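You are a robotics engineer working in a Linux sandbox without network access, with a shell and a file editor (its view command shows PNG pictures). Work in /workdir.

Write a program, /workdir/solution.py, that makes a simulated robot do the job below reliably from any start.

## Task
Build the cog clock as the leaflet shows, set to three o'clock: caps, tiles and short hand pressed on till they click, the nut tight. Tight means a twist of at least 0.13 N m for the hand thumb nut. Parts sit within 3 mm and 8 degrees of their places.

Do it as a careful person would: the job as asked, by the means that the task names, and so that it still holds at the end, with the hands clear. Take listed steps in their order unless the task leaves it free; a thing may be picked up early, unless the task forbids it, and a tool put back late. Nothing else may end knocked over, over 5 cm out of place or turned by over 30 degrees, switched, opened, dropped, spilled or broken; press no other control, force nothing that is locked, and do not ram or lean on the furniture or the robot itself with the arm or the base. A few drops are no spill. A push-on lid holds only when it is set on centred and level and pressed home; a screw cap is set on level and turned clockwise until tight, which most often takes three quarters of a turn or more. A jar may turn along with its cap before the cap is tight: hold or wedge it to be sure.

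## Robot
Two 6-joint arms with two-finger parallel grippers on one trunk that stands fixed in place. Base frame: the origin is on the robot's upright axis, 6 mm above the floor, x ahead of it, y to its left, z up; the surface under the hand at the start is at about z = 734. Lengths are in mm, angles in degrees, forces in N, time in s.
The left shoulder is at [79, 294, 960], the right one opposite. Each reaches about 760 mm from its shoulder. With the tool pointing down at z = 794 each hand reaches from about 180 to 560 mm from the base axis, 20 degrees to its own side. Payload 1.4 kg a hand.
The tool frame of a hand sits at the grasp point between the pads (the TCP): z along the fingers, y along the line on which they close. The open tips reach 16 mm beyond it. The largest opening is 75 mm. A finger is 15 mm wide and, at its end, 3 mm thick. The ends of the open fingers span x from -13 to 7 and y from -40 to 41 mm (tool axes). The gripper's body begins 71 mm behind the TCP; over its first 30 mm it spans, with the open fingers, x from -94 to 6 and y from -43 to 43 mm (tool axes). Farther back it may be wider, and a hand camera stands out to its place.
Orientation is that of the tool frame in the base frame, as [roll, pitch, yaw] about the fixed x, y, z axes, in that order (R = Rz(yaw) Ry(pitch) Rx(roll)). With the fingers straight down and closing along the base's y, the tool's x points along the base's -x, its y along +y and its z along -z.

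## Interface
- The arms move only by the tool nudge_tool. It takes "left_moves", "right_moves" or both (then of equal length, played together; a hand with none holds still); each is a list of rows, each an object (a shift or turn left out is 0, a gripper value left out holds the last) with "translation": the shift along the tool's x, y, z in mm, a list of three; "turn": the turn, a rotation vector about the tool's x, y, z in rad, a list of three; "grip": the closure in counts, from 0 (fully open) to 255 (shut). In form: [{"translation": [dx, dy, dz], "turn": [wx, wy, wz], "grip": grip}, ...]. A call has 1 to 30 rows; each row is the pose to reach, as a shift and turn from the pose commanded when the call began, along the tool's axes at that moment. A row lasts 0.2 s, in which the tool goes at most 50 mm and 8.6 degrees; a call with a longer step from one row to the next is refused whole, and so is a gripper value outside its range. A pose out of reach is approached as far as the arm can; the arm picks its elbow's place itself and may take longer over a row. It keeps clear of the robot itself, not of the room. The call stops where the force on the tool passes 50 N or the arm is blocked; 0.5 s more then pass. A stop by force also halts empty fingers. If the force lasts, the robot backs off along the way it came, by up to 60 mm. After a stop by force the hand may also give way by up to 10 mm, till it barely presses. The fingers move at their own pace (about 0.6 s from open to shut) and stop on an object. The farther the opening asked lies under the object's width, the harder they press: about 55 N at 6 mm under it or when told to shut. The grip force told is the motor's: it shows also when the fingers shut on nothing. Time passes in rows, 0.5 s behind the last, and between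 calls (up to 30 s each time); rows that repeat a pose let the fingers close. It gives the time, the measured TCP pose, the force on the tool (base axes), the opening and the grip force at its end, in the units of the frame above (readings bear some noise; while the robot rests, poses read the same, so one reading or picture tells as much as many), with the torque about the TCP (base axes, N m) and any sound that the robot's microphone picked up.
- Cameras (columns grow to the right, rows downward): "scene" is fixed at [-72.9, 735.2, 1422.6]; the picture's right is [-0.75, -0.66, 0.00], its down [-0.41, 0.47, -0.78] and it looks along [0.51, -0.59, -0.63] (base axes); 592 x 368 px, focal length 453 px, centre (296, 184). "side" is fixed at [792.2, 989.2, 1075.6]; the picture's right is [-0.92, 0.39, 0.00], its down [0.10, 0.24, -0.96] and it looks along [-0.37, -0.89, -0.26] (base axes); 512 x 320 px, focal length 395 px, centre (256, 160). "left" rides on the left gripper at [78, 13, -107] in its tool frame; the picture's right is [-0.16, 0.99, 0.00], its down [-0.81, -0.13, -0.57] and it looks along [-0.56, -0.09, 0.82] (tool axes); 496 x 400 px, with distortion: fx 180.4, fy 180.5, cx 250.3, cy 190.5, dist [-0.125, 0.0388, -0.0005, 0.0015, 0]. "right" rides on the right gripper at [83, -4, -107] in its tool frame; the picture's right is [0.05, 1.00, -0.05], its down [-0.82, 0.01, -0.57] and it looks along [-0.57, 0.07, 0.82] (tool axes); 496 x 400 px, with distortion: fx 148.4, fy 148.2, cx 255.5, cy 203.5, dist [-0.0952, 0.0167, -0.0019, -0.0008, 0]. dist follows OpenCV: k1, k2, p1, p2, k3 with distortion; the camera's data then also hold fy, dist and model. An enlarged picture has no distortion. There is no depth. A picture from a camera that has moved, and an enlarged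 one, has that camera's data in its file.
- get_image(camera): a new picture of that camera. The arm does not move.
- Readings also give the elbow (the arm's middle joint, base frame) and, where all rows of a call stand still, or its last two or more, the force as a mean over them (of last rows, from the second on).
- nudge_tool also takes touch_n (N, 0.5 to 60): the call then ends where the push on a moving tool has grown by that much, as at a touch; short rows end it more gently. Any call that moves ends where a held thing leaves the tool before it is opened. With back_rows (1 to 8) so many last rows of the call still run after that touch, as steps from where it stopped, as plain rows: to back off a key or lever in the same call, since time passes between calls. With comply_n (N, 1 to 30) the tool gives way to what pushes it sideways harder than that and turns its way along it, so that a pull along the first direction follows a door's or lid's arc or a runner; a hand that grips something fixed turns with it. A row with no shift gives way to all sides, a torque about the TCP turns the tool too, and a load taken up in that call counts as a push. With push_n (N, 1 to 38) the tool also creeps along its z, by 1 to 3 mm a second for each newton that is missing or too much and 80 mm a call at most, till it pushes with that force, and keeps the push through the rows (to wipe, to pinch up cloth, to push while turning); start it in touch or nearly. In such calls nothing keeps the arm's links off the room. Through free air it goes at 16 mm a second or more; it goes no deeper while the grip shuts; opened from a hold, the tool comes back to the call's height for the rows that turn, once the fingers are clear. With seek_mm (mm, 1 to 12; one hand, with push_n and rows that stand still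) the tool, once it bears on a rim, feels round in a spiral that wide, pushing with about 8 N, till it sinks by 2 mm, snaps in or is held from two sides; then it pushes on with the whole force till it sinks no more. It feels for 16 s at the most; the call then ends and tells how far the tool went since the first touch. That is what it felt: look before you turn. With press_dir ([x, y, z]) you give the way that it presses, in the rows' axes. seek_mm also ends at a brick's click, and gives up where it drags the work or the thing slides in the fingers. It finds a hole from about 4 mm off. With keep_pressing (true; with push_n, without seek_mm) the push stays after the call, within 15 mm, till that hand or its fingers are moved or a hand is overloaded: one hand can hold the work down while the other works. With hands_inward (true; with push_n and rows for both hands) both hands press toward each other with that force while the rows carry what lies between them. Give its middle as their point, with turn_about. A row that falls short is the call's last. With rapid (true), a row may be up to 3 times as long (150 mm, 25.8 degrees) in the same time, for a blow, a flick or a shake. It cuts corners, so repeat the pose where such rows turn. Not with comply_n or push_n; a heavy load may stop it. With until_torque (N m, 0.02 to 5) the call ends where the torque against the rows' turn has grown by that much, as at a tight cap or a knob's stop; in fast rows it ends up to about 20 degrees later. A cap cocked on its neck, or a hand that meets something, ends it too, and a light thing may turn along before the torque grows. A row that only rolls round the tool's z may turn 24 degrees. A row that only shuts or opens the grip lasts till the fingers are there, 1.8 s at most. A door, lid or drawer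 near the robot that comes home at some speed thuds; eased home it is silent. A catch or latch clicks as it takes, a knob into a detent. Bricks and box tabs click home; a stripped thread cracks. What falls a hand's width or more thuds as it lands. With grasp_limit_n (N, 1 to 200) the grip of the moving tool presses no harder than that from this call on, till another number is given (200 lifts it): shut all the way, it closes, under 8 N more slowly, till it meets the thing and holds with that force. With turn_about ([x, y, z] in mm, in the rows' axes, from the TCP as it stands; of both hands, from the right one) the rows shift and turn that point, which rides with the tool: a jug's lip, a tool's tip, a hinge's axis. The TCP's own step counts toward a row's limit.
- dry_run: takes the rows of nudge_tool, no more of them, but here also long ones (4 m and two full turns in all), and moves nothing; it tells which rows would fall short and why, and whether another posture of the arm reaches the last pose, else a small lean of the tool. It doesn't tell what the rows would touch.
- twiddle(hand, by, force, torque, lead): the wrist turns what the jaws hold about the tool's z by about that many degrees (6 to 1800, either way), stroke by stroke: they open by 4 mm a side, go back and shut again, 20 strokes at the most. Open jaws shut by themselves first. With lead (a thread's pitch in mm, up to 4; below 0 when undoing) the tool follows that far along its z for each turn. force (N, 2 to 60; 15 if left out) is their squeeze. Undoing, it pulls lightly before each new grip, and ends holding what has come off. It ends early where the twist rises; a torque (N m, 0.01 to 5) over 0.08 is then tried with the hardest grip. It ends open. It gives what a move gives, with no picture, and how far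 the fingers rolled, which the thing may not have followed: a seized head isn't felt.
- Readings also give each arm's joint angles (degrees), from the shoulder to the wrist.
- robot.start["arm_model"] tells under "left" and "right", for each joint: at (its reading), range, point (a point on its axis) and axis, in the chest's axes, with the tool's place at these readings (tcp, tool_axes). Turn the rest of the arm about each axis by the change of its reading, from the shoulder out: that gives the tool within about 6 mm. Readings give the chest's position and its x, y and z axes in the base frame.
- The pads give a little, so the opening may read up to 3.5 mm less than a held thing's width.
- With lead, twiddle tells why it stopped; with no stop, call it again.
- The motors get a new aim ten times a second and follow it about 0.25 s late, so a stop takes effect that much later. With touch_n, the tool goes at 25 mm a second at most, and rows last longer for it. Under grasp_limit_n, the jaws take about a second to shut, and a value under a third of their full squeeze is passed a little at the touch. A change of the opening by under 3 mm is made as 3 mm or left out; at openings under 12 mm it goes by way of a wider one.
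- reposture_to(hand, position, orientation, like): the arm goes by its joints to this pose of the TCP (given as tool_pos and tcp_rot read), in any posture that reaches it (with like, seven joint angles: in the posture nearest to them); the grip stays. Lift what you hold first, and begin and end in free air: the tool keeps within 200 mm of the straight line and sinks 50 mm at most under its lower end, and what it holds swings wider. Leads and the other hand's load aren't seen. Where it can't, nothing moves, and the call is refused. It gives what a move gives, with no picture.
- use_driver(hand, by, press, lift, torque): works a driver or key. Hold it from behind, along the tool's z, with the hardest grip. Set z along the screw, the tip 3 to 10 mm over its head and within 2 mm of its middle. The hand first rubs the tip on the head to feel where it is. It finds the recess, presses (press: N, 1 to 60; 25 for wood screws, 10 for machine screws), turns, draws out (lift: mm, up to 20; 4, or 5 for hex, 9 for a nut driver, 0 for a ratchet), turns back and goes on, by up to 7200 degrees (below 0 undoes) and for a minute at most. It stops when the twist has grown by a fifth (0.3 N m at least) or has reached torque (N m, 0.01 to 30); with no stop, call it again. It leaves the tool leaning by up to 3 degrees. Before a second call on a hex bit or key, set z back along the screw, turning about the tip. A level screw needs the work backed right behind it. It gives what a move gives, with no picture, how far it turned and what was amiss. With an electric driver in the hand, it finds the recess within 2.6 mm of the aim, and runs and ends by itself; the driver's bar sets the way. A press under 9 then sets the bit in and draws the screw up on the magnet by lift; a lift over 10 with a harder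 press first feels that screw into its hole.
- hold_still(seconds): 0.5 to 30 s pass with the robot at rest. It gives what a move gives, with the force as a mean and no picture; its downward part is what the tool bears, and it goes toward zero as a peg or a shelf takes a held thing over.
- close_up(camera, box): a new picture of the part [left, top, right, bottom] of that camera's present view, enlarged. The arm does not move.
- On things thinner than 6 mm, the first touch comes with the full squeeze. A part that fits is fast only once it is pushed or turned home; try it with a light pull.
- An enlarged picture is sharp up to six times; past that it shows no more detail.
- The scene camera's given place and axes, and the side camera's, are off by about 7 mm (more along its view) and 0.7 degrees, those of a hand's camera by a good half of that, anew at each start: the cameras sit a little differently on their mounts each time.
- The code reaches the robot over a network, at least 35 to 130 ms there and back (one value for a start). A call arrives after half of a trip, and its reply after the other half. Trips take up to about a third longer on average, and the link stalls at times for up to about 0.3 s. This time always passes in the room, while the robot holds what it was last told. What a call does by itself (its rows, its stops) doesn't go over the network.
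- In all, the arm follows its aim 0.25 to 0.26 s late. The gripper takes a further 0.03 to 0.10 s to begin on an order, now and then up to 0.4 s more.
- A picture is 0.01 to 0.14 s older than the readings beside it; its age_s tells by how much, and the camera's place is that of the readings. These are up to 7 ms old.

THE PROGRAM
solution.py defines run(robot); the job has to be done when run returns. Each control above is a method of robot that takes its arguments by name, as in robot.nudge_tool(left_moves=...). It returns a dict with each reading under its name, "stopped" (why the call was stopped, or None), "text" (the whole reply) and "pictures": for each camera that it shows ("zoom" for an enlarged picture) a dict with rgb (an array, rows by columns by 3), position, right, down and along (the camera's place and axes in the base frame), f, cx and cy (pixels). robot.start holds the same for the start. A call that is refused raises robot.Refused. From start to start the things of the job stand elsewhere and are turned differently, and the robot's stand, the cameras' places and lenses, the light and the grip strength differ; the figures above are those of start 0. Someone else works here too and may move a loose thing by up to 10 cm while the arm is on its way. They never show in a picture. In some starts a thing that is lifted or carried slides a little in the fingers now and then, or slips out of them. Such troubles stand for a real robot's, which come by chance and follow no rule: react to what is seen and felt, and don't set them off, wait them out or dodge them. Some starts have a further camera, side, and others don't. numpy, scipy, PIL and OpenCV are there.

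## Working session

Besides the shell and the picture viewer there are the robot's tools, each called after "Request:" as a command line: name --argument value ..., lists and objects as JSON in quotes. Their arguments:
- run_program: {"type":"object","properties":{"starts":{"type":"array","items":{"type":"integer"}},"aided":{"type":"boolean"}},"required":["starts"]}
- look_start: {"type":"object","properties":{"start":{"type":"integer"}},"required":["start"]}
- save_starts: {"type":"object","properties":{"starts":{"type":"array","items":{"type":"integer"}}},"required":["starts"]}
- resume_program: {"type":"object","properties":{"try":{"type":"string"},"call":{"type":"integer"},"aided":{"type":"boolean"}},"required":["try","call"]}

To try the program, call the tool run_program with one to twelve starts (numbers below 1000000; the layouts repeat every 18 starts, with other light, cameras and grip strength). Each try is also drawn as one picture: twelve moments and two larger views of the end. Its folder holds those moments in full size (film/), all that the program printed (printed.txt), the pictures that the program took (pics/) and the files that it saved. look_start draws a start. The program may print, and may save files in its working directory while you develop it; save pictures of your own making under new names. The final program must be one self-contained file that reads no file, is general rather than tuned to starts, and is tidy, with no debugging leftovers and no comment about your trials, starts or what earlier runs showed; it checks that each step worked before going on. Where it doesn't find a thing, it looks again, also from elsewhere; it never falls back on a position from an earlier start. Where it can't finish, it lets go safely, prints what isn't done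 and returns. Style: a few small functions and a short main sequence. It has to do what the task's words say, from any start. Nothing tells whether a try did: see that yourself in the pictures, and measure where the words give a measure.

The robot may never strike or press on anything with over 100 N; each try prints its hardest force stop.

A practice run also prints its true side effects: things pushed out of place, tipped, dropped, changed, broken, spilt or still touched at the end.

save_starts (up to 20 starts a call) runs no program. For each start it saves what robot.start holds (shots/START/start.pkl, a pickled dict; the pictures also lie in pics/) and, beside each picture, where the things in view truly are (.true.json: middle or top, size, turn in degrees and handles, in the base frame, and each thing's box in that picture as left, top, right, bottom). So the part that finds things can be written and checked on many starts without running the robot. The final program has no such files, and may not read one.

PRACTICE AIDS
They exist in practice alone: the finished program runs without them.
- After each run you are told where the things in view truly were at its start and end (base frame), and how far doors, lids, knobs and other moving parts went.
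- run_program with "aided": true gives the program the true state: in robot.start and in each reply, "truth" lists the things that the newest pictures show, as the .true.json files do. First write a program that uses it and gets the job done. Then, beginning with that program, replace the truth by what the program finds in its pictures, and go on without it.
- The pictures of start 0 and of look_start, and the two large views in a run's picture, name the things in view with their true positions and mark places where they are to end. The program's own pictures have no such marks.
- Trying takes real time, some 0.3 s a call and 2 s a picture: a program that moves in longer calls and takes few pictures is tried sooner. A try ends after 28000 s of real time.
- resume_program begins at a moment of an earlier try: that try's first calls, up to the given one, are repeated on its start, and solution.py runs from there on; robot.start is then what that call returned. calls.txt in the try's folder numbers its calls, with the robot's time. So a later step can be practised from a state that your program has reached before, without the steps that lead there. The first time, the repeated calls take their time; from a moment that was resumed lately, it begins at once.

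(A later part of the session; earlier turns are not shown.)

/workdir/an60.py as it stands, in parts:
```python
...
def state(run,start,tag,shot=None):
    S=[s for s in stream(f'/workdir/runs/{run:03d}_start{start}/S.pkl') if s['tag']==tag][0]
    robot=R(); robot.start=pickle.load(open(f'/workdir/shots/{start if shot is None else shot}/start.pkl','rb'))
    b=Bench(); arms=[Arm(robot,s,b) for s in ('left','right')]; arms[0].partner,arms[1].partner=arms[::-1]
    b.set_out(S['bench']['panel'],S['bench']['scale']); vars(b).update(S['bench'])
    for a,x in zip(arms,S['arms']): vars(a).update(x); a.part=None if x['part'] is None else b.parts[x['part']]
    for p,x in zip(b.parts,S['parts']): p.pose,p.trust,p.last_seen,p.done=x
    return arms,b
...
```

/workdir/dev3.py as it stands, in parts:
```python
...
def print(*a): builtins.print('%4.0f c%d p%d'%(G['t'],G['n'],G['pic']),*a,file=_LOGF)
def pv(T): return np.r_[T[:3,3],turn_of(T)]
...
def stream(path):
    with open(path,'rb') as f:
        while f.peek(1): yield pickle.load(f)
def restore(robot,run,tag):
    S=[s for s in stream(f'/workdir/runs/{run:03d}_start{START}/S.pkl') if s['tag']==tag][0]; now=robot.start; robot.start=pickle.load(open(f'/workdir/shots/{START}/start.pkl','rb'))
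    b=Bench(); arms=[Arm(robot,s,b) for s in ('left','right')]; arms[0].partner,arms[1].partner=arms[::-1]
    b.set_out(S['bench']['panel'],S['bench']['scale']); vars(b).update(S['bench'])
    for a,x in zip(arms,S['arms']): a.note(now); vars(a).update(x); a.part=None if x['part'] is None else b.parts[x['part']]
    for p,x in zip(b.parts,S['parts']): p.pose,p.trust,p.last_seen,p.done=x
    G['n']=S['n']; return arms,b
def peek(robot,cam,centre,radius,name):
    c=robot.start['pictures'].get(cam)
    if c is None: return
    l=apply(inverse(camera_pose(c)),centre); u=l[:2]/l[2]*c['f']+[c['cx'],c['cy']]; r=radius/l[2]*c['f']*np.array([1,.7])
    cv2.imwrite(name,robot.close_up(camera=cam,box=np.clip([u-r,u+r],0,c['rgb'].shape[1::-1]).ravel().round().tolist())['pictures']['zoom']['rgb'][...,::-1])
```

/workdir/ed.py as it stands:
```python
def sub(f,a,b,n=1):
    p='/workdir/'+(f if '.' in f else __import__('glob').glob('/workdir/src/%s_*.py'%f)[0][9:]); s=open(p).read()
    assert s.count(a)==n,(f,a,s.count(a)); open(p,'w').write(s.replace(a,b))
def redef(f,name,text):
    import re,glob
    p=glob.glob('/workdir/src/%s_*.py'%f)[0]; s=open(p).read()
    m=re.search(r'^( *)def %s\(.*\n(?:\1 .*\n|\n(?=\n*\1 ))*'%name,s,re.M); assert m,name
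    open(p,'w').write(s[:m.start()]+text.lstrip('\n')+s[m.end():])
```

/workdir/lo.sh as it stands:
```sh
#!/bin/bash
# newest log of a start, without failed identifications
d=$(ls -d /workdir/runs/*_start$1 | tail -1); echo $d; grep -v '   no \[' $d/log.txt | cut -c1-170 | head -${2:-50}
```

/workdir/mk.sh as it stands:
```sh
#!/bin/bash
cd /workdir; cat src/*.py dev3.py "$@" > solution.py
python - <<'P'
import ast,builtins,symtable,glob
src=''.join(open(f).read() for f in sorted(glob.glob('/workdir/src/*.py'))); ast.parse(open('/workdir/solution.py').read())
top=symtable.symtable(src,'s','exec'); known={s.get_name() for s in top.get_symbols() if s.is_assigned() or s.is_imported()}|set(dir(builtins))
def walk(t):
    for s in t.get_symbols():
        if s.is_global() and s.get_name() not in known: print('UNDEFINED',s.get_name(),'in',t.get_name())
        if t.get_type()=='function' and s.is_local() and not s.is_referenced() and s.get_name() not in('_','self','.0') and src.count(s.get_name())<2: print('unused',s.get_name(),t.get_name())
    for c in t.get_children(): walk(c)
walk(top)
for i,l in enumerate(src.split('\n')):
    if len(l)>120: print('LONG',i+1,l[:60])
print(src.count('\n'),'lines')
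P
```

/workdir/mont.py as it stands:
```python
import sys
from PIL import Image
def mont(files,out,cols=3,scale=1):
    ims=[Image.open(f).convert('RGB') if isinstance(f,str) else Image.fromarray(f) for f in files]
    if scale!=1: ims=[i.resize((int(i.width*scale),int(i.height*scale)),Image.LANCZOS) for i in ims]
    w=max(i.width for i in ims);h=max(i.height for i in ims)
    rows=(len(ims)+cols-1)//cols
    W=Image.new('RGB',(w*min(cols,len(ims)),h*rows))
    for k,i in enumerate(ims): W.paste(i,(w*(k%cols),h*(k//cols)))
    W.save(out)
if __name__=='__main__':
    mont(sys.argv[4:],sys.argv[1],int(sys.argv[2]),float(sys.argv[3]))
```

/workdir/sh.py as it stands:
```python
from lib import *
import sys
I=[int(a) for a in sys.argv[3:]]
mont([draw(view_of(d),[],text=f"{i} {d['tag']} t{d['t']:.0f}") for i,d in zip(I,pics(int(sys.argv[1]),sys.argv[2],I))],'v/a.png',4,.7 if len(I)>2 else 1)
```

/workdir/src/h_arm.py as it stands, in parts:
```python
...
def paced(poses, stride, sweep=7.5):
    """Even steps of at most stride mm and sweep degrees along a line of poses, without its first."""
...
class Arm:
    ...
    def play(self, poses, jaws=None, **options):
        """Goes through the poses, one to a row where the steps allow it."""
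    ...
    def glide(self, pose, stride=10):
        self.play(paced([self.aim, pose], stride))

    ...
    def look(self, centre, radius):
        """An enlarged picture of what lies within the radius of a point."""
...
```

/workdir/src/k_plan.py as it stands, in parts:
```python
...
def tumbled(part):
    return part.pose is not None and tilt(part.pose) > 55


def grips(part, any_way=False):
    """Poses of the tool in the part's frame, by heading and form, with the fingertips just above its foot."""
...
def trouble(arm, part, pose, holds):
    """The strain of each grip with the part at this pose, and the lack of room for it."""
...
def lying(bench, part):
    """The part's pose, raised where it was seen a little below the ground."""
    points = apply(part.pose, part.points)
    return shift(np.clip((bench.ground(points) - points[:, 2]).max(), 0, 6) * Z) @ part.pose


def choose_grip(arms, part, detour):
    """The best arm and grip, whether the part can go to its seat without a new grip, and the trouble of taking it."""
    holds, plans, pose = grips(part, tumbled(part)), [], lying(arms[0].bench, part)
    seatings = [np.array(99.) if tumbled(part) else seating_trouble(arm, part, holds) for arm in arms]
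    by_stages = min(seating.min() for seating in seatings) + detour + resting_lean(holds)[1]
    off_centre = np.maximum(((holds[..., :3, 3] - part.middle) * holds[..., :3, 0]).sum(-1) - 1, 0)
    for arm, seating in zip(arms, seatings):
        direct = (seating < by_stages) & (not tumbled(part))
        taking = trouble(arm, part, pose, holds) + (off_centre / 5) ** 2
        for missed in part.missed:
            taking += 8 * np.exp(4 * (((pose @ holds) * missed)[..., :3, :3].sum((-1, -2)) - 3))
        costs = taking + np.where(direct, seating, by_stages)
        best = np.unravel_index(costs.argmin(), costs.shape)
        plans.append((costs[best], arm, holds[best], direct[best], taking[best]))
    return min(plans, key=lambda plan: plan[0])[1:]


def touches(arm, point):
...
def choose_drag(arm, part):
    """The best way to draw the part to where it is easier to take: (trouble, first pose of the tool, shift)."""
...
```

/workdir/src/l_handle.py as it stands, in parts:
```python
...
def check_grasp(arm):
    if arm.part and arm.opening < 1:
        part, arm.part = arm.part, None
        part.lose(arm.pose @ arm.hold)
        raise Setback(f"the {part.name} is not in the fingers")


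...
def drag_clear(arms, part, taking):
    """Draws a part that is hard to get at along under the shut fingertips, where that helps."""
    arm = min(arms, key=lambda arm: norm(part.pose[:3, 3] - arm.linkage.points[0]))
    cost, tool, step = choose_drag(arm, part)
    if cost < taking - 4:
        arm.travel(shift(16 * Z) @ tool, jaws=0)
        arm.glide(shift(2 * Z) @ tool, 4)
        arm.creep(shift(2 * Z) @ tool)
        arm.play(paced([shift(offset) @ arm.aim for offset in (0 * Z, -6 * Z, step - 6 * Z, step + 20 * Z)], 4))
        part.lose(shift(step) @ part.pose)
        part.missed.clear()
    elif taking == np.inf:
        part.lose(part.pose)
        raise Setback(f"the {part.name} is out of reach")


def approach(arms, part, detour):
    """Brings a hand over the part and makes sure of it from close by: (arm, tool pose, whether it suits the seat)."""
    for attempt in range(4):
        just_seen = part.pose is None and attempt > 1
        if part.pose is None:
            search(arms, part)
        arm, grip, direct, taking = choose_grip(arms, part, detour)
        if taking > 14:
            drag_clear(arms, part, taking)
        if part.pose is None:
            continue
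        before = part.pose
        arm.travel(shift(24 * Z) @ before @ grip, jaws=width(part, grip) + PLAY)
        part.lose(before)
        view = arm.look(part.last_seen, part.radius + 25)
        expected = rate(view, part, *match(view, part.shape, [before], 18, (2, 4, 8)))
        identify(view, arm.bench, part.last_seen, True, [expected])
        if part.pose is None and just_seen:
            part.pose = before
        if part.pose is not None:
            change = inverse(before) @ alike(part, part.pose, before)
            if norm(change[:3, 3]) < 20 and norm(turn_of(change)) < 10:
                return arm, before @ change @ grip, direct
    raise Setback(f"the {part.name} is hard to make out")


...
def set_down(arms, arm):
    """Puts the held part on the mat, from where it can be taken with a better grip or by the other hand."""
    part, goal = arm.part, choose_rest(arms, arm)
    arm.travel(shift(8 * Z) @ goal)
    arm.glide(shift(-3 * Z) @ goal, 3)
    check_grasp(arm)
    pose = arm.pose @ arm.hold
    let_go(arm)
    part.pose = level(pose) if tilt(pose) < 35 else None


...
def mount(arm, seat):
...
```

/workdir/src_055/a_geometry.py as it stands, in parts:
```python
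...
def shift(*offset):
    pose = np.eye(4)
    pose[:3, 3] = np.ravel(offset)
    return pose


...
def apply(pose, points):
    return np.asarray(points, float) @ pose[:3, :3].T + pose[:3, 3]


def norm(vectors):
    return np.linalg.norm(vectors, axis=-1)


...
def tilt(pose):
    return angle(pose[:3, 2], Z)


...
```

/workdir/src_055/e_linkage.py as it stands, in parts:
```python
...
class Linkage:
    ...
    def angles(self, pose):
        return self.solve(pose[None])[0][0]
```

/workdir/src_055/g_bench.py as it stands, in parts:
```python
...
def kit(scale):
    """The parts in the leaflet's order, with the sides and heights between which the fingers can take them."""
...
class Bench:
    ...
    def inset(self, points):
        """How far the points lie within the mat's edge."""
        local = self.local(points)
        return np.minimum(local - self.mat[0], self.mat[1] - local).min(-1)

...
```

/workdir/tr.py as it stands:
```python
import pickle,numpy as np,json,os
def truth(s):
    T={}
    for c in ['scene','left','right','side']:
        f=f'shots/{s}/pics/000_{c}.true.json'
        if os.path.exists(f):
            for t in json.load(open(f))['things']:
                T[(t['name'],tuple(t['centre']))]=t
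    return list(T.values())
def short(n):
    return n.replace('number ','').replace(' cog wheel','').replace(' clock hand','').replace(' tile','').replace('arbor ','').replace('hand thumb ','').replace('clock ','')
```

```bash
cd /workdir && cat > e62.py <<'P'
from ed import *
sub('k','''        best = np.unravel_index(costs.argmin(), costs.shape)
        plans.append((costs[best], arm, holds[best], direct[best], taking[best]))
    return min(plans, key=lambda plan: plan[0])[1:]
''','''        best = np.unravel_index(costs.argmin(), costs.shape)
        plans.append((costs[best], arm, holds[best], direct[best]))
        least = min(least, taking.min())
    return *min(plans, key=lambda plan: plan[0])[1:], least
''')
sub('k','''"""The best arm and grip, whether the part can go to its seat without a new grip, and the trouble of taking it."""
    holds, plans, pose = grips(part, tumbled(part)), [], lying(arms[0].bench, part)''','''"""The best arm and grip, whether it also suits the seat, and the least trouble that any grip would give."""
    holds, pose, plans, least = grips(part, tumbled(part)), lying(arms[0].bench, part), [], np.inf''')
P
python e62.py; ./mk.sh; cat > an63.py <<'P'
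from an60 import *
import os
from multiprocessing import Pool
def job(f):
    run,start=int(f[5:8]),int(f.split('start')[1].split('/')[0]); out=[]
    for s in stream(f):
        names=[p.name for p in kit(1)] if 'names' not in dir() else names
        if s['tag'] in names and s['parts'][names.index(s['tag'])][0] is not None:
            arms,b=state(run,start,s['tag'],start%18); p=b.parts[names.index(s['tag'])]; G=grips(p,tumbled(p)); P=lying(b,p)
            c=min(trouble(a,p,P,G).min() for a in arms)
            if c>6:
                a=min(arms,key=lambda a:norm(p.pose[:3,3]-a.linkage.points[0])); d,T,st=choose_drag(a,p)
                out.append('%d %d L%d %s %s inset %.0f least %.1f drag %.1f %s'%(run,start,start%18,p.name,p.pose[:2,3].round(),b.inset(p.pose[:3,3]),c,d,st if st is None else st[:2].round()))
    return out
cv2.setNumThreads(1)
with Pool(os.cpu_count()) as P:
    for o in P.map(job,sorted(glob.glob('runs/055*/S.pkl')+glob.glob('runs/037*/S.pkl')+glob.glob('runs/032*/S.pkl'))):
        for l in o: print(l)
P
time OMP_NUM_THREADS=1 OPENBLAS_NUM_THREADS=1 python an63.py; nproc
```

```text
1766 lines
32 0 L0 long hand [719. 172.] inset -65 least 10.3 drag 7.5 [-4. 72.]
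37 54 L0 long hand [719. 171.] inset -63 least 9.7 drag 7.4 [-4. 72.]
55 90 L0 long hand [719. 171.] inset -63 least 55.5 drag 7.5 [-4. 72.]
2
real	2m12.268s
user	3m35.104s
sys	0m20.879s
```

```bash
cd /workdir && grep -A80 "PART tile XII" runs/055_start95/log.txt | grep -v '  no \[' | sed -n 39,62p | cut -c1-150; python sh.py 55 95 216 217 218 220 222 225 227 230
```

```text
 719 c472 p229   id tile XII [ 332. -266.] z-7.6 tilt 59 ( tile XII 0.51 tile XII 0.50 )
 719 c472 p229  plan right lean 40/19 j4 135 STAGED cost 0.8
 725 c474 p230   id tile XII [ 333. -266.] z-3.2 tilt 90 ( tile XII 0.46 tile XII 0.24 )
 725 c474 p230  plan right lean 45/45 j4 135 STAGED cost 4.2
 730 c476 p231   id tile XII [ 332. -267.] z-3.8 tilt 90 ( tile XII 0.51 short hand 0.19 )
 735 c481 p231   creep [-1.6 -1.2 -2. ] 4 [ 0.5  0.3 -0.2] F [ 1.4 -2.5 -2.9]
 739 c484 p232   held 0.69 0.69 vis 1.0 open 16.6/11.9 15.8/58.9 [-0.3  0.  -0.  -0.4 -0.3 -0.2]
 739 c484 p232   seatcost inf j4 92
 749 c488 p232  set down tile XII [ 328.9 -243.1  769.2]
 749 c488 p232  plan right lean 15/15 j4 138 direct cost 1.6
 754 c490 p233   id tile XII [ 331. -243.] z-2.9 tilt 0 ( tile XII 0.58 tile XII 0.58 )
 758 c493 p233   creep [-1.7  1.4  0.3] 2 [-0.5 -0.1 -1. ] F [-1.5  0.5  0.1]
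 762 c496 p234   held 0.61 0.61 vis 1.0 open 27.4/14.2 27.0/59.4 [-0.1 -0.   0.   0.   0.4 -0.6]
 762 c496 p234   seatcost 1.8 j4 50
 766 c499 p236   seat 0.62 0.52 [-0.9 -5.8 14.3 -0.2  0.1  0.8] F [0.3 0.6 2.1]
 770 c502 p238   seat 0.56 0.49 [ 0.3  0.3  1.6 -0.1 -0.2  0.2] F [-7.8 -5.5  1.1]
 770 c502 p238   prop [-68. -68.   1.] lean 34 dist 178
 779 c506 p238    ! nudge_tool heard: snap
 780 c507 p238   press [15] clicked
 788 c512 p240   confirm 0.59 [ 0.1 -0.1 -0.1] tilt 0 yaw 0.0
 788 c512 p240 PART short hand
 788 c512 p240  plan left lean 15/15 j4 46 direct cost 2.3
 800 c515 p241   id short hand [ 334. -160.] z+0.6 tilt 1 ( short hand 0.55 short hand 0.54 )
 804 c518 p241   creep [-0.9  0.8  2.6] 2 [-0.2  0.  -0.3] F [-4.6  8.2  0.4]
```

View /workdir/v/a.png

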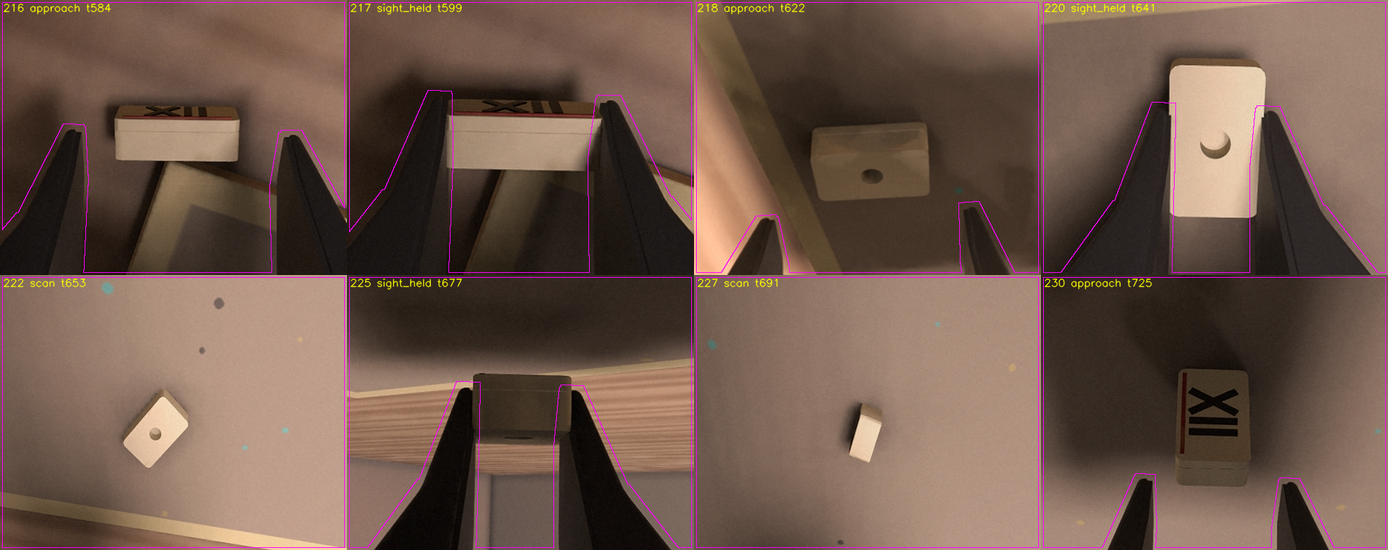

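```bash
cd /workdir && python - <<'P'
from ed import *
sub('l','if cost < taking - 4:','if cost < taking - 1:')
sub('l','if taking > 14:','if taking > 9:')
P
cat > t36.py <<'P'
def main(robot):
    arms,b=restore(robot,55,'tile XII'); a=arms[1]
    print(pv(a.pose),a.linkage.angles(a.pose),'F',a.force,'tip',apply(a.pose,16*Z),'mat',b.mat_pose[2,3],'cam',(a.pose@a.mount)[:3,3],'mount',a.mount[:3,3], 'lean',180-tilt(a.pose))
    print(a.reply['text'][-600:])
    peek(robot,'scene',a.pose[:3,3],200,'a.png'); peek(robot,'side',a.pose[:3,3],200,'b.png'); a.look(apply(a.pose,16*Z),50)
P
./mk.sh t36.py; sed -n 414,421p runs/055_start95/calls.txt
```

```text
1766 lines
414 598.6 s nudge_tool
415 598.7 s close_up
416 604.7 s nudge_tool
417 606.0 s nudge_tool
418 606.9 s nudge_tool
419 608.0 s nudge_tool
420 609.9 s nudge_tool
421 610.6 s reposture_to
```

Request:
resume_program --try "055_start95" --call 417

```text
start 95: the program ran to its end; ended at 606 s after 3 calls; force stops 0; side effects: cogs twelve is still touched; picture: runs/059_start95/film.png
truly, at the start (base frame, mm): copper cog wheel middle [253.0, 161.0, 760.0], turned 84.0 degrees; silver cog wheel middle [457.0, 330.0, 764.0], turned -25.0 degrees; teal cog wheel middle [615.0, 230.0, 753.0], turned -37.0 degrees; gold cog wheel middle [265.0, 232.0, 761.0], turned -6.0 degrees; red cog wheel middle [318.0, 299.0, 764.0], turned -94.0 degrees; blue cog wheel middle [439.0, 215.0, 764.0], turned -19.0 degrees; long clock hand middle [555.0, -276.0, 759.0], turned 6.0 degrees; arbor cap middle [303.0, -324.0, 764.0], turned -131.0 degrees; arbor cap middle [255.0, -162.0, 764.0], turned -170.0 degrees; arbor cap middle [345.0, -339.0, 764.0], turned -2.0 degrees; number twelve tile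 middle [219.0, -359.0, 756.0], turned 103.0 degrees; number three tile middle [307.0, -249.0, 763.0], turned 180.0 degrees; number six tile middle [263.0, -210.0, 763.0], turned 95.0 degrees; number nine tile middle [336.0, -279.0, 763.0], turned 174.0 degrees; short clock hand middle [352.0, -166.0, 763.0], turned -5.0 degrees; hand thumb nut middle [254.0, -289.0, 763.0], turned -8.0 degrees
truly, at the end (base frame, mm): copper cog wheel middle [435.0, 23.0, 791.0], turned 176.0 degrees; silver cog wheel middle [429.0, -58.0, 791.0], turned -76.0 degrees; teal cog wheel middle [362.0, -12.0, 791.0], turned -76.0 degrees; gold cog wheel middle [455.0, -19.0, 803.0], turned 121.0 degrees; red cog wheel middle [388.0, 27.0, 803.0], turned -113.0 degrees; blue cog wheel middle [382.0, -54.0, 803.0], turned -47.0 degrees; long clock hand middle [556.0, -276.0, 759.0], turned 6.0 degrees; arbor cap middle [382.0, -54.0, 814.0], turned -123.0 degrees; arbor cap middle [455.0, -20.0, 814.0], turned 168.0 degrees; arbor cap middle [389.0, 26.0, 814.0], turned 43.0 degrees; number twelve tile middle [276.0, -130.0, 766.0], turned 168.0 degrees; number three tile middle [401.0, -106.0, 790.0], turned -95.0 degrees; number six tile middle [318.0, -8.0, 790.0], turned -95.0 degrees; number nine tile middle [416.0, 75.0, 790.0], turned -95.0 degrees; short clock hand middle [353.0, -166.0, 763.0], turned -4.0 degrees; hand thumb nut middle [255.0, -289.0, 763.0], turned -7.0 degrees
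```

```bash
cd /workdir && ./lo.sh 95 25; d=$(ls -d runs/*_start95 | tail -1); python - $d <<'P'
from lib import *
import sys
d=sys.argv[1]
ims=[cv2.imread(f)[...,::-1] for f in glob.glob(d+'/[ab].png')]+[x['rgb'] for x in stream(d+'/D.pkl')]
mont(ims,'v/a.png',3,.9)
P
```

```text
/workdir/runs/059_start95
   0 c390 p-1 [ 271.6 -134.   774.4  -88.7  107.7   39.9] [ 20.9  12.8 158.1 -19.2  50.9 -47.8] F [ -7.8 -16.6  28.5] tip [ 273.5 -122.4  763.4] mat 762.3235519970807 cam
   0 c390 p-1 eft_gripper_force: 0.0
left_joint angles: [-9.8, 6.3, 0.0, 97.7, 73.3, 90.9, -8.9]
left_elbow: [108.1, 307.9, 1222.0]
right_tool_pos: [275.2, -139.2, 771.8]
right_tcp_rot: [-178.8, 45.4, -99.4]
right_contact_force: [-7.8, -16.6, 28.5]
right_wrist_torque: [0.17, -0.32, -0.18]
right_opening: 27.0
right_gripper_force: 57.2
right_joint angles: [20.8, 12.7, 0.0, 158.1, -18.9, 52.8, -49.7]
right_elbow: [133.0, -271.8, 1218.0]
right joints allow a turn about the tool's z of: [60.0, -60.0]
chest position: [-0.3, -0.4, 960.0]
chest axes: [[1.0, 0.0, 0.0005], [0.0, 1.0, 0.0003], [-0.0005, -0.0003, 1.0]]
   0 c393 p0 END real 2 s, in calls 2, cpu 1 rss 111 panel moved [-1.  -2.3  0.3]
```

View /workdir/v/a.png

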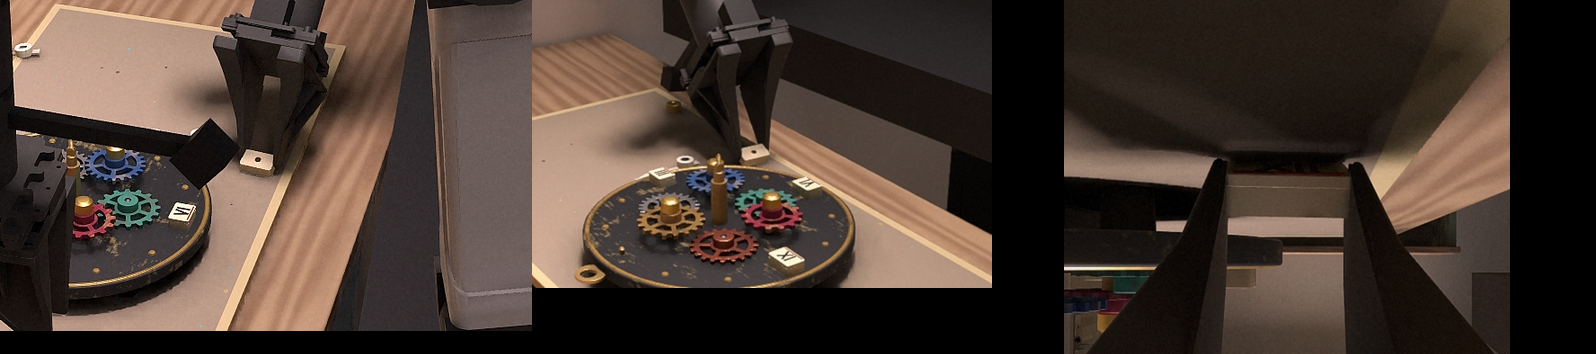

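```bash
cd /workdir && python - <<'P'
from ed import *
sub('l','''    arm.glide(shift(-3 * Z) @ goal, 3)
    check_grasp(arm)
''','''    arm.play(paced([arm.aim, shift(-3 * Z) @ goal], 3) + [shift(depth * Z) @ goal for depth in (-3, -1)])
    check_grasp(arm)
''')
P
./mk.sh; cat lg.sh
```

```text
1766 lines
#!/bin/bash
# lg.sh run [width] [max lines] : anomalies only
for d in /workdir/runs/$(printf %03d $1)_start*; do echo "== ${d##*_}"; grep -E "Trying|Not done|No click|NO CLICK|search|TIGHT|END|Error|withdraw|missing \['|   ! " $d/log.txt | grep -v "heard: snap$" | cut -c1-${2:-150} | awk -v m=${3:-8} '{a[NR]=$0} END{for(i=1;i<=NR;i++) if(i<=m-2||i>NR-2) print a[i]; else if(i==m-1) print "   ... " NR-m " more"}'; done
```

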